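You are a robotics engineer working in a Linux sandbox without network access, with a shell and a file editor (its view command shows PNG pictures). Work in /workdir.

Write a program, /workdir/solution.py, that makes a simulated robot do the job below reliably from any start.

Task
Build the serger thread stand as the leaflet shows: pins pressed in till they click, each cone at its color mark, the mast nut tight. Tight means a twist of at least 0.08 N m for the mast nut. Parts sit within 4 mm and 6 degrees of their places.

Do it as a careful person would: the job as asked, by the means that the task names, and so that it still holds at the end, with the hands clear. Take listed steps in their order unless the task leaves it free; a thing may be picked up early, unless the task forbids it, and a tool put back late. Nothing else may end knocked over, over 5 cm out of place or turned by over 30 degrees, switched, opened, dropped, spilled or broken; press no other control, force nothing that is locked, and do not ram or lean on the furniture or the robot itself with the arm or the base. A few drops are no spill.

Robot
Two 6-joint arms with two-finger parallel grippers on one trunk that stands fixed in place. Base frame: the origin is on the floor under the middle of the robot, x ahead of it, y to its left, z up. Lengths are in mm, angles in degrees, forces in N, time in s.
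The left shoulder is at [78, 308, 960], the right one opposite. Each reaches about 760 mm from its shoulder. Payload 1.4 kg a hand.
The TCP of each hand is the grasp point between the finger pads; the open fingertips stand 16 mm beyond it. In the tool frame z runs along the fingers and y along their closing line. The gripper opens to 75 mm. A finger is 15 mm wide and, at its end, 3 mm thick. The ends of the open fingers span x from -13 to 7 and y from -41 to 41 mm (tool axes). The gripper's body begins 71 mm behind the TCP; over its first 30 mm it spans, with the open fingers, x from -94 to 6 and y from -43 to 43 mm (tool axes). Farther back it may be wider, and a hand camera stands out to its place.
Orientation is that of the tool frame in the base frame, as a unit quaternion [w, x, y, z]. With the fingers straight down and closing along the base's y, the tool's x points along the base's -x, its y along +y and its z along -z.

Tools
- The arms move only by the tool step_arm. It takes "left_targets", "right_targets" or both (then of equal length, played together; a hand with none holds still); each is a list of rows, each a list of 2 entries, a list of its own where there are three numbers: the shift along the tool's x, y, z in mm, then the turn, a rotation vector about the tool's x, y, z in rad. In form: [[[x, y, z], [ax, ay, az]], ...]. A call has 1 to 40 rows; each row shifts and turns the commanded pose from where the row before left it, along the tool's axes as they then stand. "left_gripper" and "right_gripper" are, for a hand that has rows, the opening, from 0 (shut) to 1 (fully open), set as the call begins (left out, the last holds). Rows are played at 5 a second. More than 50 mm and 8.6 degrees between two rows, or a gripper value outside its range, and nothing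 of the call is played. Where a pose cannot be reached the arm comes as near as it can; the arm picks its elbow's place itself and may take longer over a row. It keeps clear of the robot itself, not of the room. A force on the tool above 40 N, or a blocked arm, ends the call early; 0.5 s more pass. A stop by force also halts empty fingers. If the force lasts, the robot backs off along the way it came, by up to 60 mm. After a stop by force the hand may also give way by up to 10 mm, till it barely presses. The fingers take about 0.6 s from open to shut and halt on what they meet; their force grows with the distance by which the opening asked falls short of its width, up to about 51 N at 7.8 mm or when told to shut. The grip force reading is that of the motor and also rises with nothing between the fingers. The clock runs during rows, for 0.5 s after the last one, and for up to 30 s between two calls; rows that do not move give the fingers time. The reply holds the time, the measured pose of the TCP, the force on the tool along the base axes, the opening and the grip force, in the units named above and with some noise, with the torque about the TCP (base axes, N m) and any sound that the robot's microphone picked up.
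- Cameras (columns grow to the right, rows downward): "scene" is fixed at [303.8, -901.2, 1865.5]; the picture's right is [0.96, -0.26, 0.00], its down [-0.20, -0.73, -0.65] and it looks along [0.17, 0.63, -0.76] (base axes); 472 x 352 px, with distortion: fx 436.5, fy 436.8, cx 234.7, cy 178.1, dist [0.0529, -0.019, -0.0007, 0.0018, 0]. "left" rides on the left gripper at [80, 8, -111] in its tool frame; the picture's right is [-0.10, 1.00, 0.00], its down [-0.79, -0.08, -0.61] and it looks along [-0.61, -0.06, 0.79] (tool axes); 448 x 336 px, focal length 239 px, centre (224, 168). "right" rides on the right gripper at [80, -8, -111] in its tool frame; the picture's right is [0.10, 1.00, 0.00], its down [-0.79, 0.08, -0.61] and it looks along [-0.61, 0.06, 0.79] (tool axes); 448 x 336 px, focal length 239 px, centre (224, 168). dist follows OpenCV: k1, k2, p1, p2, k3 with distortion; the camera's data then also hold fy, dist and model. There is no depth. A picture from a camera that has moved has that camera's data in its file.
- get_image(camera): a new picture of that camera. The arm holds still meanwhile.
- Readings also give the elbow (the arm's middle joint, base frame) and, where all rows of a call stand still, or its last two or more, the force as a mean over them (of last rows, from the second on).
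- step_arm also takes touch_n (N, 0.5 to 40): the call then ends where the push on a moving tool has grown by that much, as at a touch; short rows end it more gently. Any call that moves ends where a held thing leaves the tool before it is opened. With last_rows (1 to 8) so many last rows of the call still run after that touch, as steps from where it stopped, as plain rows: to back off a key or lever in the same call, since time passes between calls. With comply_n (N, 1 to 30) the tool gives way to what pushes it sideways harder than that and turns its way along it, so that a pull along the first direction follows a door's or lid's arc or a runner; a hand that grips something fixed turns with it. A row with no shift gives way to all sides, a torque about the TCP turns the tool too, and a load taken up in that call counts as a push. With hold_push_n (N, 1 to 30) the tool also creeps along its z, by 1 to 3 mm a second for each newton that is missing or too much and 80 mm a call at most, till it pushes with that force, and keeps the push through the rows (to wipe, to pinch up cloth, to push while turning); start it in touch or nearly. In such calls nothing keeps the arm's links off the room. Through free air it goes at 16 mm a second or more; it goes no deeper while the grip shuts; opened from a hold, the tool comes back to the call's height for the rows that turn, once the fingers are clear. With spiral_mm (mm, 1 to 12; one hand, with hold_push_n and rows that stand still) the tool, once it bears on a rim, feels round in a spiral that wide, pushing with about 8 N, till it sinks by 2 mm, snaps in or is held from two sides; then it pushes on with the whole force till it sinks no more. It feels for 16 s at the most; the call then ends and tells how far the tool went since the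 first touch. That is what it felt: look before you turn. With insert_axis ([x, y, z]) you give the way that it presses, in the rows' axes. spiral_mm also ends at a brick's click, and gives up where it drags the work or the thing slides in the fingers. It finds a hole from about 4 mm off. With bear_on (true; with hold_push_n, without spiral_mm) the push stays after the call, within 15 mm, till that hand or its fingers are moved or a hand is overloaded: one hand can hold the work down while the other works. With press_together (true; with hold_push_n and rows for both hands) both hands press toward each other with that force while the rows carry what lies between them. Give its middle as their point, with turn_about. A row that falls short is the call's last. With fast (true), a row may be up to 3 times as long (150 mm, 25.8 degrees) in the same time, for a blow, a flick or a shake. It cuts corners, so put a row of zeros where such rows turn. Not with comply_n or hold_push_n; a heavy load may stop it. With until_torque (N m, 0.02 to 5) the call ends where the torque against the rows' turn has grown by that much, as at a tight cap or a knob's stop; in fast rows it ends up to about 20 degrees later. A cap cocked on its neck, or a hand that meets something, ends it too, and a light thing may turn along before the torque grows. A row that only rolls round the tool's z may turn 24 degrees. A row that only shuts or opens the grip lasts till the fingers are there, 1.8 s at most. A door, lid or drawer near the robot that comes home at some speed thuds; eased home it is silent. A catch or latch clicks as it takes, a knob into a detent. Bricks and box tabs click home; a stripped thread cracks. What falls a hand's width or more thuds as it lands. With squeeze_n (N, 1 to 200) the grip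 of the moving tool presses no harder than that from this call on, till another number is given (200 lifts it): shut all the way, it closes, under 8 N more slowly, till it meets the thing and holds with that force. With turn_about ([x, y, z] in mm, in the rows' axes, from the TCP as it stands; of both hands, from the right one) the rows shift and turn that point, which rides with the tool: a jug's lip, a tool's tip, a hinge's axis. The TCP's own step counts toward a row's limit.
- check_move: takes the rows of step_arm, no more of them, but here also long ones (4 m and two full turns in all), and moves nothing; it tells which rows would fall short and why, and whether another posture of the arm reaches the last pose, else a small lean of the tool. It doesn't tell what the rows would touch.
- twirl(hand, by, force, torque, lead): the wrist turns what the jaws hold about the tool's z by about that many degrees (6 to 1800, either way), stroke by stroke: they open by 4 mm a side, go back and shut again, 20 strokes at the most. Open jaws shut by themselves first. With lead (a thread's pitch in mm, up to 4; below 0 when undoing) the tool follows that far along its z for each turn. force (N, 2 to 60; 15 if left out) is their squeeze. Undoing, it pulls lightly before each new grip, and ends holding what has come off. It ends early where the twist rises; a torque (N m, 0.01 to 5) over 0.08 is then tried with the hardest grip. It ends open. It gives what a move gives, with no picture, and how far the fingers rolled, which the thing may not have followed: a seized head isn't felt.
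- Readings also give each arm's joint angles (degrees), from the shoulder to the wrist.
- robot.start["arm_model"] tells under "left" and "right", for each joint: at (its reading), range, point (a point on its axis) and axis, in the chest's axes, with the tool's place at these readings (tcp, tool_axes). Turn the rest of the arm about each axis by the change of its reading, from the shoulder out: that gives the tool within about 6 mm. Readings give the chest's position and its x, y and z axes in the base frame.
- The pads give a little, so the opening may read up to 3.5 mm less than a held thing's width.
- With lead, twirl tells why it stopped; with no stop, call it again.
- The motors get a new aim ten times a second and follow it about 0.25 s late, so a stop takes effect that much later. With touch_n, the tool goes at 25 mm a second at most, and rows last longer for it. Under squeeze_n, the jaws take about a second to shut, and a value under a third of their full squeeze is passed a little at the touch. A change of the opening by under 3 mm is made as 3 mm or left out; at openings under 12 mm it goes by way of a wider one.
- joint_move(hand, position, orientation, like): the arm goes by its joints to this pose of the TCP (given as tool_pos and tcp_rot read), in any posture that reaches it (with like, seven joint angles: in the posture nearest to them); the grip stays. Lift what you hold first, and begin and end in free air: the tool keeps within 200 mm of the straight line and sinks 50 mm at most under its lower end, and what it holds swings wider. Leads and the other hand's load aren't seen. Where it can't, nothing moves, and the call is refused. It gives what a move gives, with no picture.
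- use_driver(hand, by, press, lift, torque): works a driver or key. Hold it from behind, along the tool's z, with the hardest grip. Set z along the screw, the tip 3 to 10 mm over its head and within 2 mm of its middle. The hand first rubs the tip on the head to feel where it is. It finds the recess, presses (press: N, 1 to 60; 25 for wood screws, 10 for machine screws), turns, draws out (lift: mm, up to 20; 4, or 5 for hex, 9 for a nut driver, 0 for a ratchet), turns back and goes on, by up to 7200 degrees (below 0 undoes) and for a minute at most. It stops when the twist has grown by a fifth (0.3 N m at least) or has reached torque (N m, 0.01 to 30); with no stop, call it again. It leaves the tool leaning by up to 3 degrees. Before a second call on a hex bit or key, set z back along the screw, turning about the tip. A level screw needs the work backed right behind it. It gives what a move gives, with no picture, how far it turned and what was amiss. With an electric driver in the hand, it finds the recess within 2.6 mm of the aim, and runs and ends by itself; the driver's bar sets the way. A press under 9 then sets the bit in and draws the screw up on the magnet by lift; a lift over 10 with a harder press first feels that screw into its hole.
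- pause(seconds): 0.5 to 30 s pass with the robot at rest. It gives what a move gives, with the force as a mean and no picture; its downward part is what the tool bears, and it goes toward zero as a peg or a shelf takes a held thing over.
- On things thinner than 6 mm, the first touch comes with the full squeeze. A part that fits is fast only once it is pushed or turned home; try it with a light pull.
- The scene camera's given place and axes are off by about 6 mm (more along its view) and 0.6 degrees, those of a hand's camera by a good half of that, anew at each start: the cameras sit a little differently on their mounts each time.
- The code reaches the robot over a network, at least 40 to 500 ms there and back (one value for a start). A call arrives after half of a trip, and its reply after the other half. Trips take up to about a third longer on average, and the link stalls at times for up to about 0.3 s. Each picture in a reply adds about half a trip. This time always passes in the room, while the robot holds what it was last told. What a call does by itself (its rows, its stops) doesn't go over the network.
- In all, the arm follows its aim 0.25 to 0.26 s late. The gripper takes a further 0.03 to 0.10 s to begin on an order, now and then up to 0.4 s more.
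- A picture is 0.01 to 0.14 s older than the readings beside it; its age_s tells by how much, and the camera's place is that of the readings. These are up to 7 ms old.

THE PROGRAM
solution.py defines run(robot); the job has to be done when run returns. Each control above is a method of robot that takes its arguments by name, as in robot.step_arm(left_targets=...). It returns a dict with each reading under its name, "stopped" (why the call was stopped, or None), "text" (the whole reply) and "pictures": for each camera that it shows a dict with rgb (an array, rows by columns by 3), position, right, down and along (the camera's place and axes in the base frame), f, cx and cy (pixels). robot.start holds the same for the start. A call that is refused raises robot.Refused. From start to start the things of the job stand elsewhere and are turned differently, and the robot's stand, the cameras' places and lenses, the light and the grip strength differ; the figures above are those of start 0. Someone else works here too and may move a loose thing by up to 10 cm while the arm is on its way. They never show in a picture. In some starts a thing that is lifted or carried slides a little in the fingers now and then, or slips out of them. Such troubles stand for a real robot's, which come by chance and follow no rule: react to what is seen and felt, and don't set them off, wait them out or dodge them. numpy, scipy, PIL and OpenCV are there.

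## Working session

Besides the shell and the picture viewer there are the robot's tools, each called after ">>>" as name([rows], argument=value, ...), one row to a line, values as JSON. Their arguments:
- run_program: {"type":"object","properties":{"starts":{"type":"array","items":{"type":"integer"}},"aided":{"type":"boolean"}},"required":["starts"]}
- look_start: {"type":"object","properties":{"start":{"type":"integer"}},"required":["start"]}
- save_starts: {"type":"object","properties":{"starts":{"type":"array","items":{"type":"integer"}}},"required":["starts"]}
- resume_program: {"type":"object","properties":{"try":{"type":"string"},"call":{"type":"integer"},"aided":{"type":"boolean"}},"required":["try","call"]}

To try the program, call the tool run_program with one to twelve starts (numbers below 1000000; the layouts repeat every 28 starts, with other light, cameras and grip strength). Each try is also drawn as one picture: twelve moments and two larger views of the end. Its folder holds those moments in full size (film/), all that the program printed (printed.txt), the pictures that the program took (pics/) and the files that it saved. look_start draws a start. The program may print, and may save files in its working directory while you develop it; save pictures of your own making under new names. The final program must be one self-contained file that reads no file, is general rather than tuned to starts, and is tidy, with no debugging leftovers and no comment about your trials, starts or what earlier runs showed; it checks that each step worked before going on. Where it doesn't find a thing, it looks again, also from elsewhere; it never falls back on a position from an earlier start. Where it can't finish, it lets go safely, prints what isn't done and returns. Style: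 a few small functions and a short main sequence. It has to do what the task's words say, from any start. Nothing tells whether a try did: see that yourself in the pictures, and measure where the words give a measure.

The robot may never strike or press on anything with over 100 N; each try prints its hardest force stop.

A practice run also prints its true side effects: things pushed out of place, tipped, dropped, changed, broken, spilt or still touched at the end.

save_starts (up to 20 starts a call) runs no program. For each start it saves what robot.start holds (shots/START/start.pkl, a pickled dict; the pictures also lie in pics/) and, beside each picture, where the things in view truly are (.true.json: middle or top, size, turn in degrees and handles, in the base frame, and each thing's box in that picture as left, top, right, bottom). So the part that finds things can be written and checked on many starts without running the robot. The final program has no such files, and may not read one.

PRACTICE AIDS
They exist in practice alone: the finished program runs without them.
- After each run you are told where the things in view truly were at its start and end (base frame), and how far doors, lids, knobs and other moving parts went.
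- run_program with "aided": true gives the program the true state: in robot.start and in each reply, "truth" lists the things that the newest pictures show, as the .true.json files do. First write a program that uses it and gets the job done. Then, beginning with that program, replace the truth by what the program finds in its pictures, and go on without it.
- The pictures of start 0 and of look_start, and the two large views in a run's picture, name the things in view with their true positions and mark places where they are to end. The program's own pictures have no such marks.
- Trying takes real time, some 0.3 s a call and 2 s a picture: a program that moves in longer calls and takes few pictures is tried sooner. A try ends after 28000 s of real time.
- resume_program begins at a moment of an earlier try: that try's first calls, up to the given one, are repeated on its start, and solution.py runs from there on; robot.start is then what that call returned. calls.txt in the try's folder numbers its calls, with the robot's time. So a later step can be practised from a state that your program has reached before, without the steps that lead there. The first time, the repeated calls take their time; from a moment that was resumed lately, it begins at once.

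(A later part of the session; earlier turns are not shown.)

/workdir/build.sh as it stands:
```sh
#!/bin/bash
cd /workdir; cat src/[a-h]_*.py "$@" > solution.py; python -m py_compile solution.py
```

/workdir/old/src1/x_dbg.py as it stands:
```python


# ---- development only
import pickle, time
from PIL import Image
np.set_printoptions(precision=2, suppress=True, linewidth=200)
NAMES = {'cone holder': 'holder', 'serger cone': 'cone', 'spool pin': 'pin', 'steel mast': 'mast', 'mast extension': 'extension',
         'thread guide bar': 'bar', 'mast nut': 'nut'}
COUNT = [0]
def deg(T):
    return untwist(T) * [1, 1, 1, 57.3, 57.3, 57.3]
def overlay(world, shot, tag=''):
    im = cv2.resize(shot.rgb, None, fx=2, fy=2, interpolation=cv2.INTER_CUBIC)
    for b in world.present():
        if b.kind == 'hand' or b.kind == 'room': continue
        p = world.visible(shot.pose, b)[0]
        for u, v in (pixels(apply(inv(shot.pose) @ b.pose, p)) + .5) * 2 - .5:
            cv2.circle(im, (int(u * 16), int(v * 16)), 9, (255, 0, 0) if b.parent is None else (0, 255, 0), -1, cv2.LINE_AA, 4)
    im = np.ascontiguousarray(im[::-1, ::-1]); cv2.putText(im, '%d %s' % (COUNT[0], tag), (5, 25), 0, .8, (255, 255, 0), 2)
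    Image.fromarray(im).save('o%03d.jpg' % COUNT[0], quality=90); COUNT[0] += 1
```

```bash
cd /workdir && cat src/f_do.py src/h_main.py
```

```text
# ---------------------------------------------------------------- handling

# How a part goes on: how far above its seat it meets its mate, the sink that proves that it is in, the force
# for feeling that, the greatest force for pressing it home, and by how many degrees it is turned to and fro.
Fit = namedtuple('Fit', 'rim sink probe press yaw')
FITS = {'pin': Fit(12, 2.5, 7, 34, 0), 'holder': Fit(80, 8, 2, 4, 0), 'cone': Fit(76, 8, 2, 5, 0),
        'mast': Fit(22, 7, 4, 12, 2), 'extension': Fit(20, 7, 4, 12, 2), 'bar': Fit(22, 7, 2, 8, 3),
        'nut': Fit(4, 2, 2, 3, 8)}


def slide(part, anyhow):
    """How a held part may have moved: downward between the pads and about their closing line, or anyhow."""
    down = np.r_[part.parent.pose[2, :3] * (1, 0, 1), 0, 0, 0]
    doubt = spread((6, .5, 6), (1, 7, 1)) if anyhow else spread(.1, (.1, 1.5, .1)) + np.outer(down, down) * 1.5 ** 2
    A = adjoint(inv(part.local))
    return A @ doubt @ A.T


def look(arm, *loose):
    """Takes a picture and updates the map, with these parts and the held ones free to have moved."""
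    world, shot = arm.world, arm.snap()
    held = [a.load for a in world.arms if a.load]
    for part in set(loose) & set(world.parts) - set(held):
        part.loosen(spread(.3, .4))
    for anyhow in False, True:
        for part in held:
            part.loosen(slide(part, anyhow))
        arm.take_in(shot, dict.fromkeys([*held, *loose]))
        if not any(part.seen > 15 and part.match < .45 for part in held):
            break
    return shot


def colour_shown(part, shot):
    """The share of a part's outline along which the picture has the part's colour."""
    points, normals, weights, layers = part.world.visible(shot.pose, part)
    return weights @ sample(shot.colours, layers, pixels(apply(inv(shot.pose) @ part.pose, points)) - 3 * normals) / weights.sum()


def watch(arm, part, *loose):
    """Looks at a part and its neighbours. Those that are no longer where they were are taken off the map."""
    shot = look(arm, *loose, part)
    if shot.pose is None:
        raise Trouble('cannot make out the scene round the ' + part.kind)
    near = [p for p in arm.world.parts if p.known and not p.parent and norm((p.pose - part.pose)[:3, 3]) < 170]
    moved = [p for p in near if p.seen > 15 and p.match < .3
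             and (p is part or not (p.done or p.steady) and colour_shown(p, shot) < .35)]
    for p in moved:
        p.known = False
    if moved:
        raise Trouble('the %s has moved' % moved[0].kind)


def seize(grasp, part):
    """Closes in on a part, from above and looking on the way, and grips it."""
    arm = grasp.arm
    arm.span = grasp.width
    arm.grip(arm.span + SPARE)
    part.misses.append(part.pose @ grasp.tool)
    above = shift(z=np.array([80, 60, 40])) @ part.pose @ grasp.tool @ shift(z=-55)
    q, room = arm.rough(above)
    for pose in above[(room > 2) & (clearance(arm.outline(q, 75)[0], arm.obstacles()) > 19) & (part.parent is None)][:1]:
        arm.travel(pose)
        watch(arm, part)
    arm.travel(part.pose @ grasp.tool @ shift(z=-55))
    for back in (20, 0):
        watch(arm, part)
        arm.line(part.pose @ grasp.tool @ shift(z=-back))
        arm.settle(part.pose @ grasp.tool @ shift(z=-back))
    watch(arm, part)
    arm.settle(part.pose @ grasp.tool, 1.5)
    arm.grip(0)
    if abs(arm.opening + 1 - grasp.width) > 4.5:
        part.known = part.parent is not None
        raise Trouble('missed the ' + part.kind)
    part.misses.pop()
    part.put(part.pose, spread(.9, 1.5), arm)
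    arm.load = part


def let_go(arm):
    arm.load, arm.trim = None, np.zeros(6)
    arm.grip(max(arm.opening + 4, arm.span + SPARE))
    arm.line(arm.pose @ shift(z=-50))


def fetch(part, how):
    """Picks a part up and, if the plan says so, hands it over. Returns the arm that holds it."""
    arm = how.first.arm
    arm.other.park()
    seize(how.first, part)
    arm.line(shift(z=35) @ arm.pose, 7)
    look(arm)
    if how.second:
        arm.travel(how.meeting @ inv(part.local))
        look(arm)
        seize(how.second, part)
        let_go(arm)
        arm.park()
        arm = arm.other
        look(arm)
    return arm


def suits(arm, pose, rise, force=0):
    """Of the poses that are the same for the held part: how well the best one suits the arm, and its turn."""
    part = arm.load
    scores = rate(arm, pose @ spins(part.kind) @ inv(part.local), np.full(len(spins(part.kind)), arm.opening), rise, part, force)
    return scores.max(), spins(part.kind)[scores.argmax()]


class Mating:
    """The moves that put a held part onto or into its host."""

    def __init__(self, arm, host, seat):
        self.arm, self.part, self.host, self.fit = arm, arm.load, host, FITS[arm.load.kind]
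        score, spin = suits(arm, host.pose @ seat, self.fit.rim + 10, self.fit.press)
        self.seat, self.offset = seat @ spin, (0, 0)
        if score <= 0:
            unload(arm)
            raise Trouble('cannot bring the %s to its place with this grip' % self.part.kind)

    def tool(self, height, lean=(0, 0, 0)):
        rim = self.host.pose @ self.seat @ shift(*self.offset, self.fit.rim)
        return rim @ twist(np.r_[0, 0, 0, np.radians(lean)]) @ shift(z=height - self.fit.rim) @ inv(self.part.local)

    def height(self):
        return (inv(self.host.pose @ self.seat) @ self.part.pose)[2, 3]

    def stray(self, mm):
        self.offset = self.arm.world.random.normal(size=2).clip(-2, 2) * mm

    def hover(self):
        self.arm.approach(self.tool(self.fit.rim + 4), self.part.local[:3, 3])

    def mouth(self):
        return (self.host.pose @ self.seat)[:3, 3] + (0, 0, self.fit.rim)

    def inspect(self, both):
        """Looks at the part and its host. The other hand's camera adds what the own one can hardly tell: depth."""
        look(self.arm, self.host)
        if both:
            view(self.arm.other, self.mouth(), 0, 45, 250, self.mouth()[2] + 20)
            self.arm.other.park()

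    def push(self, heights, force, rock=0., yaw=1.):
        """Pushes the part to these heights, rocking and turning it by some degrees."""
        a = np.arange(len(heights)) * np.pi / 3
        leans = np.c_[np.cos(a), np.sin(a), yaw * self.fit.yaw * np.sin(a * .75)] * rock
        leans[-1] = 0
        force = min(force, strength(self.arm, self.arm.rough(self.tool(0))[0], self.mouth()))
        return self.arm.follow([self.tool(h, lean) for h, lean in zip(heights, leans)], force, self.mouth())

    def engage(self):
        """Feels for the hole at the spot that the cameras give, then around it."""
        rim, sink = self.fit.rim, self.fit.sink
        self.arm.travel(self.tool(rim + 25))
        look(self.arm, self.host)
        self.arm.line(self.tool(rim + 12))
        for k in range(24):
            self.stray(min(.25 * k, 1.8))
            if k % 3 == 0:
                self.hover()
                self.inspect(k % 6 == (0 if self.part.kind in ('bar', 'nut') else 3))
            self.hover()
            if abs(self.arm.trim).max() == TRIM and self.height() > rim + 7:
                break
            self.push(rim + np.array([2, 0, -2]), 0)
            self.push(np.linspace(rim - 2, rim - sink - 4, 10), self.fit.probe, .7)
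            if self.height() < rim - sink:
                return
        self.arm.trim = np.zeros(6)
        self.arm.line(self.tool(rim + 30))
        unload(self.arm)
        raise Trouble('the %s does not go on' % self.part.kind)

    def lower(self):
        """Slides the part down, easing it off and aside where it catches, and presses until it clicks or is home."""
        catches = 0
        while (before := self.height()) > 9.5 and catches < 24:
            self.push(np.linspace(before, max(before - 18, 0), 9), self.fit.probe, .5, 1 + catches % 4)
            if self.height() > before - 2:
                catches += 1
                self.stray(1.2)
                self.push([self.height() + 3] * 5, 0)
                if catches % 4 == 0:
                    self.inspect(True)
                self.push(self.height() - np.array([2, 4]), 0)
        for force in np.r_[np.arange(10, self.fit.press, 5), [self.fit.press] * 3]:
            text = self.push([max(self.height() - 4, 0)] * 14, force, 1.2)
            if 'snap' in text or self.part.kind != 'pin' and self.height() < 2.5:
                return
        if self.part.kind == 'pin' or self.height() > 7:
            raise Trouble('the %s does not go home' % self.part.kind)


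def put_down(arm, rest):
    part = arm.load
    score, spin = suits(arm, rest, 30)
    if score <= 0:
        raise Trouble('cannot put the %s down there' % part.kind)
    rest = rest @ spin
    arm.travel(shift(z=30) @ rest @ inv(part.local))
    look(arm)
    arm.line(shift(z=12) @ rest @ inv(part.local))
    arm.approach(shift(z=5) @ rest @ inv(part.local), part.local[:3, 3], 1.5)
    arm.follow([shift(z=z) @ rest @ inv(part.local) for z in (3, 1, 0, -1, -2, -2)], 1, rest[:3, 3])
    part.put(rest, spread((3, 3, .5), 2))
    let_go(arm)
    watch(arm, part)


def unload(arm):
    """Puts what a hand holds down on a free place."""
    for rest in itertools.chain(rests(arm.load), rests(arm.load, True)):
        if suits(arm, rest, 30)[0] > 0:
            return put_down(arm, rest)
    raise Trouble('no place to put the %s down' % arm.load.kind)


def bring(parts, goal):
    """Gets the handiest of these parts into a hand that can take it to the goal, by way of the mat if that is better.
    A nut that may be tilted is first set down flat: its tilt can hardly be seen."""
    fit = FITS[parts[0].kind]
    there = ratings(parts[0], goal, fit.rim + 10, fit.press)
    options = [(part, ratings(part, part.pose, 30)) for part in parts]
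    part, here = max(options, key=lambda o: max(p.score for p in plan_direct(*o, there)) + .2 * np.max(o[1]))
    how = plan(part, here, there)
    merit = how.score * (part.kind != 'nut' or lies_level(part, part.pose))
    if merit < (.6 if part.kind in ('holder', 'cone') else .3):
        score, first, rest = plan_relay(part, here, there)
        if score > merit + .12:
            put_down(fetch(part, first), rest)
            how = plan(part, ratings(part, part.pose, 30), there)
    if how.score <= 0:
        raise Trouble('cannot reach the ' + part.kind)
    return fetch(part, how)


def sits(part, goal):
    miss = inv(goal) @ part.pose
    return norm(miss[:2, 3]) < 3.5 and -8 < miss[2, 3] < 3.5 and miss[2, 2] > np.cos(np.radians(6))


def swayed(world):
    """The mast and what it carries, loosened: they have play."""
    stack = [p for p in world.parts if p.done and p.kind in ('mast', 'extension', 'bar')]
    for part in stack:
        sway = .2 + part.pose[2, 3] / 130
        part.loosen(spread((sway, sway, .2), (.6, .6, 2.5)))
    return stack


def mount(arm, host, seat):
    """Puts the held part on its seat, lets go and sees that it sits there."""
    part, mating = arm.load, Mating(arm, host, seat)
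    mating.engage()
    mating.lower()
    part.put(host.pose @ mating.seat, spread(.7, .7))
    let_go(arm)
    watch(arm, part, *swayed(arm.world))
    if not sits(part, host.pose @ seat):
        raise Trouble('the %s does not sit right' % part.kind)


def heading(T):
    """By how many degrees a bar is turned from the board's y."""
    return (np.degrees(np.arctan2(T[1, 0], T[0, 0])) + 90) % 180 - 90


def plan_strokes(nut, seat):
    """The grasp that turns the nut farthest in one go, at the start of its stroke, and the stroke's angle."""
    tools, widths, _ = grasps('nut')
    options = []
    for arm, scores in zip(nut.world.arms, ratings(nut, seat, 12)):
        worst = scores = scores * (.6 - tools[..., 2, 2].clip(-.6, .5))
        for steps in range(1, 9):
            worst = np.minimum(worst, np.roll(scores, steps, 0))
            spin, k = np.unravel_index(worst.argmax(), worst.shape)
            options.append((worst.max() * steps ** .7, Grasp(arm, tools[spin, k], widths[k]), steps * GRIPS['nut'][0]))
    score, grasp, angle = max(options, key=lambda o: o[0])
    if score <= 0:
        raise Trouble('cannot reach the nut to turn it')
    return grasp, angle


def look_at_top(arm, nut):
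    nut.loosen(spread((1.5, 1.5, 1), .5))
    look(arm, *swayed(arm.world), nut)


def stroke(arm, poses, axis, limit):
    """Turns the gripped nut through these poses; returns the twist that it takes at the end."""
    with contextlib.suppress(Trouble):
        arm.follow(poses, 2, axis, until_torque=limit)
    return arm.torque[2] + np.cross(arm.pose[:3, 3] - axis, arm.force)[2] / 1000


def tighten(nut, bar):
    """Screws the nut down in strokes until its twist has risen twice, and sets the bar straight again."""
    top = lambda: shift(*apply(bar.pose, [(0, 0, bar.high[2])])[0])
    (arm, grasp, _), angle = plan_strokes(nut, top())
    arm.other.park()
    arm.span = 27
    arm.grip(27 + SPARE)
    arm.travel(top() @ shift(z=12) @ grasp @ shift(z=-45))
    look_at_top(arm, nut)
    arm.line(top() @ shift(z=14) @ grasp)
    twists, tight, squeeze = [], 0, 27
    for k in range(int(11 * 360 / angle)):
        seat = top()
        height = np.clip(nut.pose[2, 3] - seat[2, 3], 0, 7)
        tool = lambda degrees, rise=0: seat @ turn('z', degrees) @ shift(z=height + rise) @ grasp
        turned = lambda: np.degrees(untwist(arm.pose @ inv(tool(0)))[5])
        arm.approach(tool(0), inv(grasp)[:3, 3], 1.5)
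        arm.grip(0, squeeze)
        if arm.opening < 22:
            nut.known = False
            raise Trouble('missed the nut')
        twists.append(stroke(arm, tool(np.linspace(0, -angle, angle // 5 + 1)), seat[:3, 3], .2 if height < 2.5 else 1))
        rise = (twists[-1] - np.median(twists[:8])) * (height < 2.5)
        tight = tight + 1 if rise > .09 else 0
        squeeze += 8 * (rise < .17 and (tight > 0 or k * angle > 7.5 * 360))
        end = turned()
        for _ in range(3 * (tight > 2)):
            look_at_top(arm, nut)
            end += np.clip(-1.5 - heading(bar.pose), 0, 8)
            arm.follow([tool(end)] * 2)
        arm.grip(27 + SPARE)
        arm.follow(tool(np.linspace(end, 0, angle // 6), 9))
        if k % 2 == 0 or tight > 2:
            look_at_top(arm, nut)
        if tight > 2 and abs(heading(bar.pose) + 1.5) < 3:
            arm.trim = np.zeros(6)
            arm.line(arm.pose @ shift(z=-50))
            return
    raise Trouble('the nut does not get tight')


# ---------------------------------------------------------------- the job

def take_stock(world, shots):
    """Puts the parts on the map; returns the colours of the marks."""
    racked = [('pin', shift(*xy, 2)) for xy in RACK] + [(kind, shift(*xy)) for kind, xy in BLOCKS.items()]
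    world.parts += [Body(world, kind, pose, spread(.5, .5)) for kind, pose in racked]
    for part in world.parts:
        part.steady = True
    shots = shots + survey(world)
    for kind, colour in [('cone', c) for c in THREADS] + [('bar', 'white')] + [('holder', 'white')] * 4 + [('nut', 'dark')]:
        part = Body(world, kind, shift(), spread(0, 0))
        part.colour = colour
        world.parts.append(part)
        locate(part, shots)
    return read_marks(world, shots)


def get_clear(world):
    """After a trouble: notes what has left the fingers, opens the empty hands and takes both hands up."""
    world.arms[0].call('pause', seconds=1)
    for arm in sorted(world.arms, key=lambda a: bool(a.load)):
        arm.trim = np.zeros(6)
        if arm.has_dropped():
            arm.load.put(arm.load.pose, spread(0, 0))
            arm.load.known, arm.load = False, None
        if not arm.load and clearance(arm.outline(arm.q, arm.opening)[0], world.parts) < 15:
            let_go(arm)
        poses = shift(z=np.arange(110, 0, -10)) @ arm.pose
        for pose, q, room in zip(poses, *arm.rough(poses)):
            if room > 1 and pose[2, 3] < 290 and (arm.load or arm.free(arm.q, q, (arm.q, q), 2)):
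                arm.line(pose, 6)
                break


def persist(step, world, *arguments):
    """Does a step, and tries it again from a safe place if it goes wrong."""
    for _ in range(8):
        try:
            return step(world, *arguments)
        except Trouble as trouble:
            print('Trouble:', trouble)
            with contextlib.suppress(Trouble):
                get_clear(world)
    raise Trouble('too many tries at one step')


def install(world, kind, host, seat, colour=None):
    """Puts a part of this kind on its seat, which is given in the host's frame, and returns it."""
    parts = [p for p in world.parts if p.kind == kind and not p.done and colour in (None, p.colour)]
    arm = next((a for a in world.arms if a.load), None)
    if not arm:
        for part in world.parts:
            if not part.known:
                search(part, *[host.pose @ seat] * (part in parts))
    if arm or not any(sits(part, host.pose @ seat) for part in parts):
        mount(arm or bring(parts, host.pose @ seat), host, seat)
    part = next(p for p in parts if sits(p, host.pose @ seat))
    part.done = True
    return part


def fasten(world, bar):
    nut = next(p for p in world.parts if p.kind == 'nut')
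    install(world, 'nut', bar, shift(z=18))
    nut.done = False
    tighten(nut, bar)
    nut.done = True


def build(world, colours):
    pins = [persist(install, world, 'pin', world.fixed[2], shift(ROW, y, DECK - 12)) for y in HOLES]
    for pin in pins:
        persist(install, world, 'holder', pin, shift(z=12))
    lying = [p.colour for p in world.parts if p.kind == 'cone' and p.pose[2, 2] < .5]
    for pin, colour in sorted(zip(pins, colours), key=lambda job: job[1] in lying):
        persist(install, world, 'cone', pin, shift(z=15.9), colour)
    mast = persist(install, world, 'mast', world.fixed[3], shift(ROW, 0, 22))
    extension = persist(install, world, 'extension', mast, shift(z=90))
    lengthwise = turn('z', -90 * round(np.degrees(np.arctan2(extension.pose[1, 0], extension.pose[0, 0])) / 90))
    bar = persist(install, world, 'bar', extension, shift(z=89.8) @ lengthwise)
    world.parts[-1].known = False
    persist(fasten, world, bar)


def withdraw(world):
    """Puts down what the hands still hold and takes them away."""
    for arm in world.arms:
        with contextlib.suppress(Trouble):
            if arm.load:
                unload(arm)
        with contextlib.suppress(Trouble):
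            arm.park()


def run(robot):
    try:
        world, shots = map_world(robot)
    except Trouble as trouble:
        return print('Nothing is done:', trouble)
    try:
        build(world, take_stock(world, shots))
        print('The stand is built.')
    except Trouble as trouble:
        print('Gave up: %s. Not in place or not tight: %s.' % (trouble, ', '.join(p.kind for p in world.parts if not p.done)))
    withdraw(world)
```

```bash
cd /workdir && cat src/g_find.py src/x_dbg.py src/x_log.py src/x_run.py brief.py stats.py
```

```text
# ---------------------------------------------------------------- finding things

def fixture(world, kind, solids, parent=None):
    body = Body(world, kind, shift(), spread(0, 0), parent)
    Shape.__init__(body, solids)
    return body


def mat_pose(arms, shots):
    """The rectangle that covers the most pink and the least wood, in the robot's frame."""
    uv, votes, bins = grid(np.arange(4, 448, 6), np.arange(4, 336, 6)), [], np.arange(-1200, 1201, 10)
    for arm, shot in zip(arms, shots):
        camera = arm.local @ arm.camera.local
        rays = np.c_[(uv - CENTRE) / FOCAL, np.ones(len(uv))] @ camera[:3, :3].T
        pink, wood, _, dark = (sample(shot.colours, layer, uv) for layer in range(4))
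        points = camera[:3, 3] + rays * (HEIGHT - camera[2, 3]) / rays[:, 2:]
        votes.append(np.c_[points, pink - wood - .15][(rays[:, 2] < -.2) & (dark == 0)])
    votes, options = np.vstack(votes), []
    for yaw in range(-30, 31, 3):
        x, y, _ = apply(turn('z', -yaw), votes[:, :3]).T
        cells = np.histogram2d(x, y, (bins, bins), weights=votes[:, 3])[0]
        cover = cv2.GaussianBlur(cv2.boxFilter(cells, -1, (MAT[1] // 5, MAT[0] // 5), normalize=False), (0, 0), 1.5)
        i, j = np.unravel_index(cover.argmax(), cover.shape)
        options.append((cover.max(), turn('z', yaw) @ shift(bins[i], bins[j], HEIGHT)))
    return max(options, key=lambda o: o[0])[1]


def find_board(world, shots):
    """Finds the mat with the base and the racks on it, from higher up if need be."""
    for attempt in range(6):
        board = mat_pose(world.arms, shots)
        world.trunk.put(inv(board), adjoint(board) @ spread((20, 20, 3), (.3, .3, 3)) @ adjoint(board).T)
        for body in world.fixed:
            body.known = True
        for arm, shot in zip(world.arms, shots):
            arm.take_in(shot)
        if any(arm.located for arm in world.arms):
            return [shot for shot in shots if shot.pose is not None]
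        for body in world.fixed:
            body.known = False
        for arm in world.arms:
            arm.travel(world.trunk.pose @ shift(280, arm.side * (180 + 40 * attempt), 1070) @ turn('y', -4 * attempt) @ DOWN)
        shots = [arm.snap() for arm in world.arms]
    raise Trouble('cannot find the base')


def map_world(robot):
    """Sets up the map: the arms, their cameras by the fingers in view, the board and what has to be kept clear of."""
    world = World()
    world.trunk = Body(world, 'trunk', shift(), spread(0, 0))
    world.arms = [Arm(world, robot, world.trunk, name) for name in ('left', 'right')]
    world.fixed, world.parts = [fixture(world, kind, SHAPES[kind]) for kind in ('mat', 'racks', 'base', 'socket')], []
    shots = [Shot(robot.start['pictures'][arm.name]['rgb']) for arm in world.arms]
    for arm, shot in zip(world.arms, shots):
        tips = fixture(world, 'fingers', fingers(arm.opening), arm)
        for _ in range(2):
            world.update(shot, arm.camera, [tips], [])
        tips.known, shot.pose = False, None
    shots = find_board(world, shots)
    fixture(world, 'ground', [box((-205, 600), (-700, 700), (-60, TABLE), 500), box((-175, 175), (-420, 420), (-60, -.2), 500)])
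    shoulders = [lathe((55, 861), (55, 1010), x=60, y=y, sides=8) for y in (-300, 300)]
    fixture(world, 'ground', [box((-100, 165), (-460, 460), (500, 861), 500), *shoulders], world.trunk)
    fixture(world, 'leaflet', [box((230, 600), (-400, 220), (TABLE, 300), 500)])
    return world, shots


def view(arm, target, swing=0, tilt=0, distance=330, floor=150):
    """Looks at the target, with the hand swung round it and tilted by about so many degrees."""
    turns, tilts, far = arm.world.random.uniform((-80, -15, .7), (80, 55, 1.5), (2000, 3)).T
    x, y, _ = target - (arm.parent.pose @ arm.root)[:3, 3]
    cameras = turn('z', np.degrees(np.arctan2(y, x)) + turns) @ turn('y', -tilts) @ DOWN @ arm.camera.local
    cameras[:, :3, 3] = target - distance * far[:, None] * (cameras[:, :3, :3] @ (0, -.3, .95))
    tools = cameras @ inv(arm.camera.local)
    q, room = arm.rough(tools)
    costs = abs(turns - swing) / 50 + abs(tilts - tilt) / 50 + 3 * abs(far - 1) + (10 - room).clip(0) / 5
    for k in np.argsort(np.where((room > 4) & (tools[:, 2, 3] > floor), costs, np.inf))[:60]:
        if room[k] > 4 and clearance(arm.outline(q[k], arm.opening)[0], arm.obstacles()) > 29:
            with contextlib.suppress(Trouble):
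                arm.travel(tools[k])
                shot = look(arm)
                return None if shot.pose is None else shot


CELL, STOREY = 5, 7  # the search's steps across the table and upward
CELLS = np.stack(np.meshgrid(np.arange(-195, 400, CELL), np.arange(-545, 560, CELL), indexing='ij'), -1)


def top_at(x, y):
    """The height of the table, the mat or the base."""
    return np.select([(abs(x - ROW) < 50) & (abs(y) < 180), (abs(x) < MAT[0]) & (abs(y) < MAT[1])], [DECK, 0], TABLE)


@functools.lru_cache(None)
def postures(kind):
    """Each way in which a part can rest on a top: its poses by heading, with points inside it and around it."""
    shape, random = Shape(SHAPES[kind]), np.random.default_rng(0)
    hull = Solid(np.vstack([s.corners for s in shape.solids]) - shape.middle, 500)
    points = random.uniform(shape.low - 14, shape.high + 14, (5000, 3))
    depth, found = np.min([s.distance(points) for s in shape.solids], axis=0), []
    for ray in (0, 0, -1), (1, 0, 0), (0, 0, 1):
        *normal, drop = hull.planes[(hull.planes[:, :3] @ ray / -hull.planes[:, 3]).argmax()]
        axis = unit(np.cross(normal, (0, 0, -1)) + (1e-6, 0, 0))
        pose = twist(np.r_[0, 0, -drop, axis * np.arccos(-normal[2])]) @ shift(*-shape.middle)
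        step = np.clip(450 / norm(apply(pose, shape.edges[:, :3])[:, :2], axis=1).max(), 0, 30)
        around = points[(depth > 7) & (depth < 14) & (apply(pose, points)[:, 2] > 2)]
        found.append((turn('z', np.arange(0, GRIPS[kind][0] if ray[2] else 360, step)) @ pose, points[depth < -2.5][:40], around[:40]))
    return found


def colour_space(part, shots, storeys):
    """For places above the top: the share of the pictures that show the part's colour there."""
    world, heights = part.world, np.arange(storeys)[:, None, None] * STOREY + top_at(*CELLS.T).T
    points = np.c_[np.tile(CELLS.reshape(-1, 2), (storeys, 1)), heights.ravel()]
    seen = [apply(inv(shot.pose), points) for shot in shots]
    inside = np.array([(abs(pixels(p) - CENTRE) < CENTRE).all(1) & (p[:, 2] > 0) for p in seen])
    hits = inside * np.array([sample(shot.colours, part.layer, pixels(p)) for shot, p in zip(shots, seen)])
    some = np.flatnonzero(hits.any(0))
    things = [b for b in world.present() if b.kind != 'hand']
    for k, shot in enumerate(shots):
        eye, ahead = shot.pose[:3, 3], some[inside[k, some]]
        inside[k, ahead] = ~covered(eye, points[ahead], things + shot.hands)
        ahead = np.flatnonzero(hits[k] * inside[k])
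        inside[k, ahead] = ~covered(eye, 3 * points[ahead] - 2 * eye, [b for b in things if b.colour == part.colour])
    return ((hits * inside).sum(0) / (inside.sum(0) + .3)).reshape(heights.shape).astype(np.float32)


def guesses(part, shots, near):
    """For each posture, the poses at which the part would fill a patch of its colour best, either way round."""
    kinds = postures(part.kind)
    space = np.pad(colour_space(part, shots, int(max(part.high[2], 2 * part.high[0]) + 18) // STOREY), ((0, 2), (40, 40), (40, 40)))
    for poses, inside, around in kinds:
        scores = np.zeros((len(poses), *CELLS.shape[:2]), np.float32)
        for score, pose in zip(scores, poses):
            for points, weight in (inside, 1), (around, -.6):
                for i, j, k in (apply(pose, points) / (CELL, CELL, STOREY) + (40.5, 40.5, .5)).astype(int):
                    score += space[k, i:i + score.shape[0], j:j + score.shape[1]] * np.float32(weight / len(points))
        best = scores.max(0) * ((CELLS[..., 0] < 235) | (CELLS[..., 1] > 190))
        best *= 1 if near is None else norm(CELLS - near[:2], axis=2) < 150
        for _ in range(3):
            i, j = np.unravel_index(best.argmax(), best.shape)
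            for way in (0, 180)[:1 + (abs(poses[0, 2, 2]) < .9)] if best[i, j] > .25 else ():
                yield shift(*CELLS[i, j], top_at(*CELLS[i, j])) @ turn('z', way) @ poses[scores[:, i, j].argmax()]
            best[norm(CELLS - CELLS[i, j], axis=2) < 35] = 0


def sight(part, shot):
    """What a picture would show of a part. Edges within its silhouette count less."""
    T, others = inv(shot.pose) @ part.pose, [b for b in part.world.present() if b.kind != 'hand'] + shot.hands
    points, normals, weights, layers = part.world.visible(shot.pose, part, others)
    beside = 2 * (apply(T, points) + np.c_[normals, 0 * weights] * 2)
    inner = covered(shot.pose[:3, 3], apply(shot.pose, beside), [part])
    return shot, T, points, normals, weights * np.where(inner, .3, 1), layers


def things(part):
    return [b for b in part.world.present() if b is not part and b.kind not in ('mat', 'ground', 'leaflet', 'hand')]


def lies_level(part, pose):
    """Whether a part at this pose is free on a level top. On a step or against something it can be tilted."""
    balls = carried(shift(z=6) @ pose, part.balls())
    return np.ptp(top_at(*(balls[:, :2] * [[[1.02]], [[.98]]]).T)) == 0 and clearance(balls, things(part)) > 2


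def refine(part, pose, shots, nested):
    """Fits a guessed pose to the pictures that show the most of it; returns its score and the pose.
    Unless it is nested in its seat, a part overlaps nothing."""
    turns = 900 / norm(part.high - part.low)
    doubt = spread((6, 6, .4), (.5, .5, turns)) if lies_level(part, pose) else spread((6, 6, 5), turns)
    for size in 1, .7, .5, .3:
        part.local = pose
        sights = sorted([sight(part, shot) for shot in shots], key=lambda s: -s[4].sum())[:4]
        sights = [s for s in sights if s[4].sum() > 5]
        if not sights:
            return 0, pose
        A = adjoint(inv(pose) @ shift(*apply(pose, [part.middle])[0]))
        step, score = part.world.climb(A @ doubt @ A.T * size ** 2, sights, 200)
        pose, shots = pose @ twist(step), [s[0] for s in sights]
    score *= (1 - 8 / (8 + sum(s[4].sum() for s in sights))) * (1 if len(sights) > 1 else .55)
    overlap = 0 if nested else max(-4 - clearance(carried(pose, part.balls()), things(part)), 0)
    return score - .03 * (1 - pose[2, 2]) - .15 * overlap, pose


def candidates(part, shots, near=None, hints=()):
    """The scores and poses of what may be the part in these pictures, the best first."""
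    part.known, before = False, part.local
    poses = (*hints, *guesses(part, shots, near)) if shots else ()
    options = [refine(part, pose, shots, k < len(hints)) for k, pose in enumerate(poses)]
    return sorted([(.3, before), *options], key=lambda o: -o[0])


def locate(part, *where):
    """Searches the pictures for a part; returns whether it is on the map now."""
    score, pose = candidates(part, *where)[0]
    if part.kind == 'bar' and pose[2, 2] < 0:
        pose = pose @ shift(z=part.high[2]) @ turn('y', 180)
    part.put(pose, spread(1.5, 150 / norm(part.high - part.low)))
    part.known = score > (.72 if part.kind == 'nut' else .6)
    return part.known


def bore_shows(nut, shot):
    """Above 0 if a picture shows the nut's bore on the face where the map has it, below 0 if on the other one."""
    T = inv(shot.pose) @ nut.pose
    eye = inv(T)[:3, 3]
    z = nut.high[2] * (eye[2] > 0)
    disc, ring = grid(range(-3, 4), range(-3, 4), [z]), apply(turn('z', np.arange(0, 360, 30)), [(7.5, 0, z)])[:, 0]
    inner, outer = (sample(shot.rgb.mean(2)[None], 0, pixels(apply(T, points))) for points in (disc, ring))
    dark = np.clip(.7 - np.percentile(inner, 15) / (np.percentile(outer, 30) + 1), -.25, .5)
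    return max(abs(unit(eye - (0, 0, z))[2]) - .35, 0) * (-dark if z else dark)


def read_marks(world, shots):
    """The colour of the mark at each hole."""
    points, votes = grid([2], np.add.outer(HOLES, (-8, 0, 8)).ravel(), [DECK + .5]), 0
    for shot in shots:
        seen = apply(inv(shot.pose), points)
        shown = (abs(pixels(seen) - CENTRE) < CENTRE).all(1) & ~covered(shot.pose[:3, 3], points, world.present())
        votes += np.array([sample(shot.colours, list(COLOURS).index(c), pixels(seen)) * shown for c in THREADS])
    votes = votes.reshape(4, 4, 3).sum(2)
    return [THREADS[k] for k in max(itertools.permutations(range(4)), key=lambda order: votes[order, range(4)].sum())]


SPOTS = [(-70, 170, 0), (-110, 360, 0), (20, 310, -40), (220, 300, -10), (80, 330, 35),
         (-70, -150, 0), (20, -300, 40), (200, -400, -20), (130, -330, 0), (-60, -380, -30), (-110, -440, 20)]


def survey(world, vary=0):
    """Pictures of the whole table."""
    shots = []
    for x, y, swing in SPOTS + vary * world.random.normal(size=(len(SPOTS), 3)):
        arm = world.arms[int(y < 0)]
        arm.other.park()
        shots.append(view(arm, np.array([x, y, 0]), swing, vary))
    return [shot for shot in shots if shot]


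def circle(part, distance, floor):
    """Pictures of a part's place from four sides."""
    world, target = part.world, apply(part.pose, [part.middle])[0]
    arm = world.arms[int(target[1] < world.trunk.pose[1, 3])]
    arm.other.park()
    shots = [view(arm, target, swing, tilt, distance, floor) for swing, tilt in ((-60, 30), (0, 0), (0, 35), (60, 30))]
    return [shot for shot in shots if shot]


def places(part):
    """Where to look for a part: where it was last, then at the likeliest spots of ever new surveys."""
    yield part.pose
    for vary in 12, 24, 36:
        tried = []
        for _, pose in candidates(part, survey(part.world, vary)):
            if len(tried) < 3 and all(norm((pose - other)[:3, 3]) > 80 for other in tried):
                tried.append(pose)
                yield pose


def search(part, *hints):
    """Finds a part that is not on the map. The nut is then seen from close by, to tell which way up it is."""
    last = part.pose
    for place in places(part):
        part.local = place
        shots = circle(part, 300, 150)
        if locate(part, shots, place[:3, 3], (last, *hints)) and part.kind == 'nut':
            close = circle(part, 150, 35)
            locate(part, close + shots * (len(close) < 2), part.pose[:3, 3], [part.pose])
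            if sum(bore_shows(part, shot) for shot in close) < 0:
                part.local = part.pose @ shift(z=part.high[2]) @ turn('x', 180)
        if part.known:
            part.steady = norm((part.pose - last)[:3, 3]) < 5
            return
    part.local = last
    raise Trouble('cannot find the ' + part.kind)


# ---- development only
import pickle, time, sys, types, glob, os, traceback
from PIL import Image
np.set_printoptions(precision=2, suppress=True, linewidth=200)
NAMES = {'cone holder': 'holder', 'serger cone': 'cone', 'spool pin': 'pin', 'steel mast': 'mast', 'mast extension': 'extension',
         'thread guide bar': 'bar', 'mast nut': 'nut'}
COUNT = [0]
def deg(T):
    return untwist(T) * [1, 1, 1, 57.3, 57.3, 57.3]
def overlay(world, shot, tag=''):
    im = cv2.resize(shot.rgb, None, fx=2, fy=2, interpolation=cv2.INTER_CUBIC)
    for b in world.present():
        if b.kind in ('hand', 'ground', 'leaflet'): continue
        p = world.visible(shot.pose, b)[0]
        for u, v in (pixels(apply(inv(shot.pose) @ b.pose, p)) + .5) * 2 - .5:
            cv2.circle(im, (int(u * 16), int(v * 16)), 9, (255, 0, 0) if b.parent is None else (0, 255, 0), -1, cv2.LINE_AA, 4)
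    im = np.ascontiguousarray(im[::-1, ::-1]); cv2.putText(im, '%d %s' % (COUNT[0], tag), (5, 25), 0, .8, (255, 255, 0), 2)
    Image.fromarray(im).save('o%03d.jpg' % COUNT[0], quality=88); COUNT[0] += 1

class Proxy:
    def __init__(self, robot, n=0): self._r, self.start, self.Refused, self.n, self.last, self.truth = robot, robot.start, robot.Refused, n, robot.start, []
    def __getattr__(self, k):
        def f(**a):
            r = getattr(self._r, k)(**a); self.n += 1
            if 't' in r: self.last = r
            if 'truth' in r: self.truth = r['truth']
            odd = [l for l in r['text'].split('\n') if k != 'get_image' and ('short' in l or not l.startswith(('left', 'right', 'chest', 't:', 'stops so', 'stopped in', 'truth', 'every row'))) and l.strip()]
            if odd or r.get('stopped'): print('      #%d %s: %s | %s' % (self.n, k, r.get('stopped'), ' '.join(odd)[:300]))
            return r
        return f

class Pick(pickle.Pickler):
    def persistent_id(self, o):
        if isinstance(o, Proxy): return 'robot'
        if isinstance(o, type) and globals().get(o.__name__) is o: return 'class ' + o.__name__
def checkpoint(w, tag):
    n = w.arms[0].robot.n
    with open('ck%04d.pkl' % n, 'wb') as f: Pick(f).dump((w, COUNT[0]))
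    print('CHECKPOINT', n, tag, 't', w.arms[0].robot.last['t'])
def restore(robot, folder, n):
    proxy = Proxy(robot, n)
    class U(pickle.Unpickler):
        def persistent_load(self, k): return proxy if k == 'robot' else globals()[k[6:]]
    w, COUNT[0] = U(open('/workdir/runs/%s/ck%04d.pkl' % (folder, n), 'rb')).load()
    return w

def wrap(owner, name, after=None, before=None):
    get = (lambda: owner[name]) if isinstance(owner, dict) else (lambda: getattr(owner, name))
    f = get()
    def g(*a, **k):
        s = before(*a, **k) if before else None
        r = f(*a, **k)
        if after: after(r, s, *a, **k)
        return r
    if isinstance(owner, dict): owner[name] = g
    else: setattr(owner, name, g)

def terr(b):
    w = b.world; ts = [t for t in w.arms[0].robot.truth if NAMES.get(t['name']) == b.kind and 'centre' in t]
    if not ts or w.o is None: return -1
    return min(norm(t['centre'] - w.o - apply(b.pose, [b.middle])[0]) for t in ts)
def _look(shot, s, arm, *loose):
    w = arm.world; bs = list(dict.fromkeys(w.fixed + list(loose) + [a.load for a in w.arms if a.load]))
    print('  look', COUNT[0], '#%d' % arm.robot.n, arm.name, 'tool', deg(inv(s[0]) @ arm.pose), ' '.join('%s %.2f' % (b.kind, b.match) for b in w.fixed if b.seen > 4),
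          *['| %s m%.2f s%.0f e%.1f %s' % (b.kind, b.match, b.seen, terr(b), deg(inv(s[1][b]) @ b.local)) for b in bs if b not in w.fixed and b in s[1]],
          *['| low %s%s m%.2f s%.0f e%.1f' % (b.kind, '*' * b.done, b.match, b.seen, terr(b)) for b in w.parts if b.known and b not in bs and b.seen > 10 and b.match < .45])
    if shot.pose is None: print('  NO FIT'); shot.pose = arm.camera.pose; overlay(w, shot, arm.name); shot.pose = None
    else: overlay(w, shot, arm.name)
wrap(globals(), 'look', _look, lambda arm, *l: (arm.pose, {b: b.local for b in arm.world.parts}))
def _rel(m): return deg(inv(m.host.pose @ m.seat) @ m.part.pose)
wrap(Mating, 'hover', lambda r, s, m: print('    hover', np.array(m.offset), _rel(m), 'calls', m.arm.robot.n - s, 'trim', m.arm.trim), lambda m: m.arm.robot.n)
wrap(Mating, 'push', lambda r, s, m, h, f, *a: print('    push #%d to %.1f with %.0f:' % (m.arm.robot.n, h[-1], f), _rel(m), 'F', m.arm.force, 'open', m.arm.opening))
wrap(globals(), 'seize', lambda r, s, g, p: print('   seized', p.kind, 'width', g.arm.opening, 'of', g.width, 'miss', deg(inv(p.pose @ g.tool) @ g.arm.pose)))
def _gr(g, p): return '%s at %s dir %s w %.0f' % (g.arm.name, g.tool[:3, 3].round(), g.tool[:3, 2], g.width) if g else ''
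wrap(globals(), 'fetch', None, lambda p, how: print(' fetch', p.kind, p.pose[:3, 3].round(), 'score %.2f' % how.score, _gr(how.first, p), '->', _gr(how.second, p), '' if how.meeting is None else how.meeting[:3, 3].round()))
wrap(globals(), 'put_down', None, lambda arm, rest: print(' put down at', rest[:3, 3]))
wrap(globals(), 'plan_strokes', lambda r, s, nut, seat: print(' strokes', _gr(r[0], nut), r[1]))
wrap(globals(), 'look_at_top', lambda r, s, arm, nut: [print('    top: nut', nut.pose[:3, 3], 'bar', bar.pose[:3, 3], 'heading %.1f' % heading(bar.pose)) for bar in arm.world.parts if bar.kind == 'bar'])
wrap(globals(), 'stroke', lambda r, s, arm, poses, axis, limit: print('    stroke #%d torque' % arm.robot.n, arm.torque, 'twist %.2f' % r, 'miss', deg(inv(poses[-1]) @ arm.pose), 'open', arm.opening))
wrap(globals(), 'colour_shown', lambda r, s, p, shot: print('    colour', p.kind, '%.2f e%.1f' % (r, terr(p))))
wrap(World, 'update', lambda r, s, w, shot, cam, anchors, loose, proof=0, doubt=0: proof > 0 and print('   afresh', r))
SCORES = []
wrap(globals(), 'refine', lambda r, s, *a: SCORES.append(r[0]))
def _locate(r, s, part, shots, *a, **k):
    print(' locate', part.kind, part.colour, r, np.sort(SCORES)[::-1][:3], apply(part.pose, [part.middle])[0].round(), 'axis', part.pose[:3, 2], 'e%.1f' % terr(part)); SCORES.clear()
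wrap(globals(), 'locate', _locate)
wrap(globals(), 'read_marks', lambda r, s, *a: print(' marks', r))
wrap(globals(), 'bore_shows', lambda r, s, *a: print('    bore %.2f' % r))

RESUME, STOP = None, 99
_run, _persist, _map, _stock, STEP = run, persist, map_world, take_stock, [0]
def persist(step, w, *a):
    STEP[0] += 1
    if STEP[0] <= len(w.results): return w.results[STEP[0] - 1]
    checkpoint(w, 'step %d' % STEP[0])
    if STEP[0] > STOP: raise Trouble('stop')
    w.results.append(_persist(step, w, *a)); return w.results[-1]
def map_world(robot):
    if RESUME: return restore(robot, *RESUME), None
    World.o = None
    w, shots = _map(Proxy(robot)); w.results = []
    m = [t['centre'] for t in robot.start.get('truth', []) if t['name'] == 'steel mast']
    w.o = np.array([m[0][0] + 65, m[0][1] + 240, 751.]) if m else None
    return w, shots
def take_stock(w, shots):
    if not RESUME: w.colours = _stock(w, shots)
    return w.colours
def run(robot):
    try: _run(robot)
    except Exception: traceback.print_exc(file=sys.stdout)
    for _ in range(2500): print(end=' ')
import sys,re,glob
kinds=sys.argv[2].split(',') if len(sys.argv)>2 else None
for d in sorted(glob.glob('runs/%s*'%sys.argv[1])):
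    out='== '+d; on=kinds is None; last='';prev=None;n=0
    for l in open(d+'/printed.txt'):
        t=None
        if l.startswith(' fetch'):
            m=re.search(r'fetch (\w+).*score (\S+) (.)',l); on=kinds is None or m[1] in kinds; t='\n %s %s %s%s w%s:'%(m[1],m[2],m[3],'>' if re.search(r'-> [lr]',l) else '',re.findall(r' w (\d+)',l)[-1])
        elif l.startswith('    push'):
            m=re.search(r'to (\S+) with (\d+): \[(.*?)\]',l)
            if int(m[2]): t=' %s@%.0f'%(m[2],float(m[3].split()[2]))
        elif 'snap' in l: t=' SNAP'
        elif l.startswith('    stroke'): t=' %.2f'%float(re.search(r'torque \[(.*?)\]',l)[1].split(',')[2])
        elif l.startswith('    top'): m=re.search(r'nut \[(.*?)\].*heading (\S+)',l); t=' (%.1f %s)'%(float(m[1].split()[2])-213.8,m[2])
        elif l.startswith('  look'): last=l.split()[1]
        elif l.startswith(('   seized',)): t=' o'+last
        elif l.startswith(('    hover','CHECK',' locate',' marks','    bore')) or not l.strip(): pass
        else: t='\n   [o%s] '%last+l.strip()[:110]
        if t and on:
            if t==prev: n+=1
            else: out+=('x%d'%(n+1) if n else '')+t; n=0
            prev=t
    print(out+('x%d'%(n+1) if n else ''))
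import re,glob,sys,numpy as np,collections
D=collections.defaultdict(list)
for f in glob.glob('runs/%s*/printed.txt'%sys.argv[1]):
    for l in open(f):
        for m in re.finditer(r'\| (\w+) m(\S+) s(\d+) e(\S+)',l): D[m[1]].append(tuple(map(float,m.groups()[1:])))
for k,v in D.items():
    v=np.array(v); g=v[(v[:,1]>15)&(v[:,2]>=0)&(v[:,2]<3)]; b=v[(v[:,1]>15)&(v[:,2]>=5)]
    print(k,len(v),'good',len(g),np.percentile(g[:,0],[0,1,5,25,50]).round(2),'bad',len(b),np.percentile(b[:,0],[10,50,90]).round(2) if len(b) else '', 'err',np.percentile(v[v[:,2]>=0,2],[50,90,99]).round(1))
```

```bash
cd /workdir && ./build.sh src/x_dbg.py src/x_log.py src/x_run.py && grep -n "^RESUME" solution.py && df -h /workdir | tail -1
```

```text
1701:RESUME, STOP = None, 99
/dev/vda        252G  3.4G   78G   5% /
```

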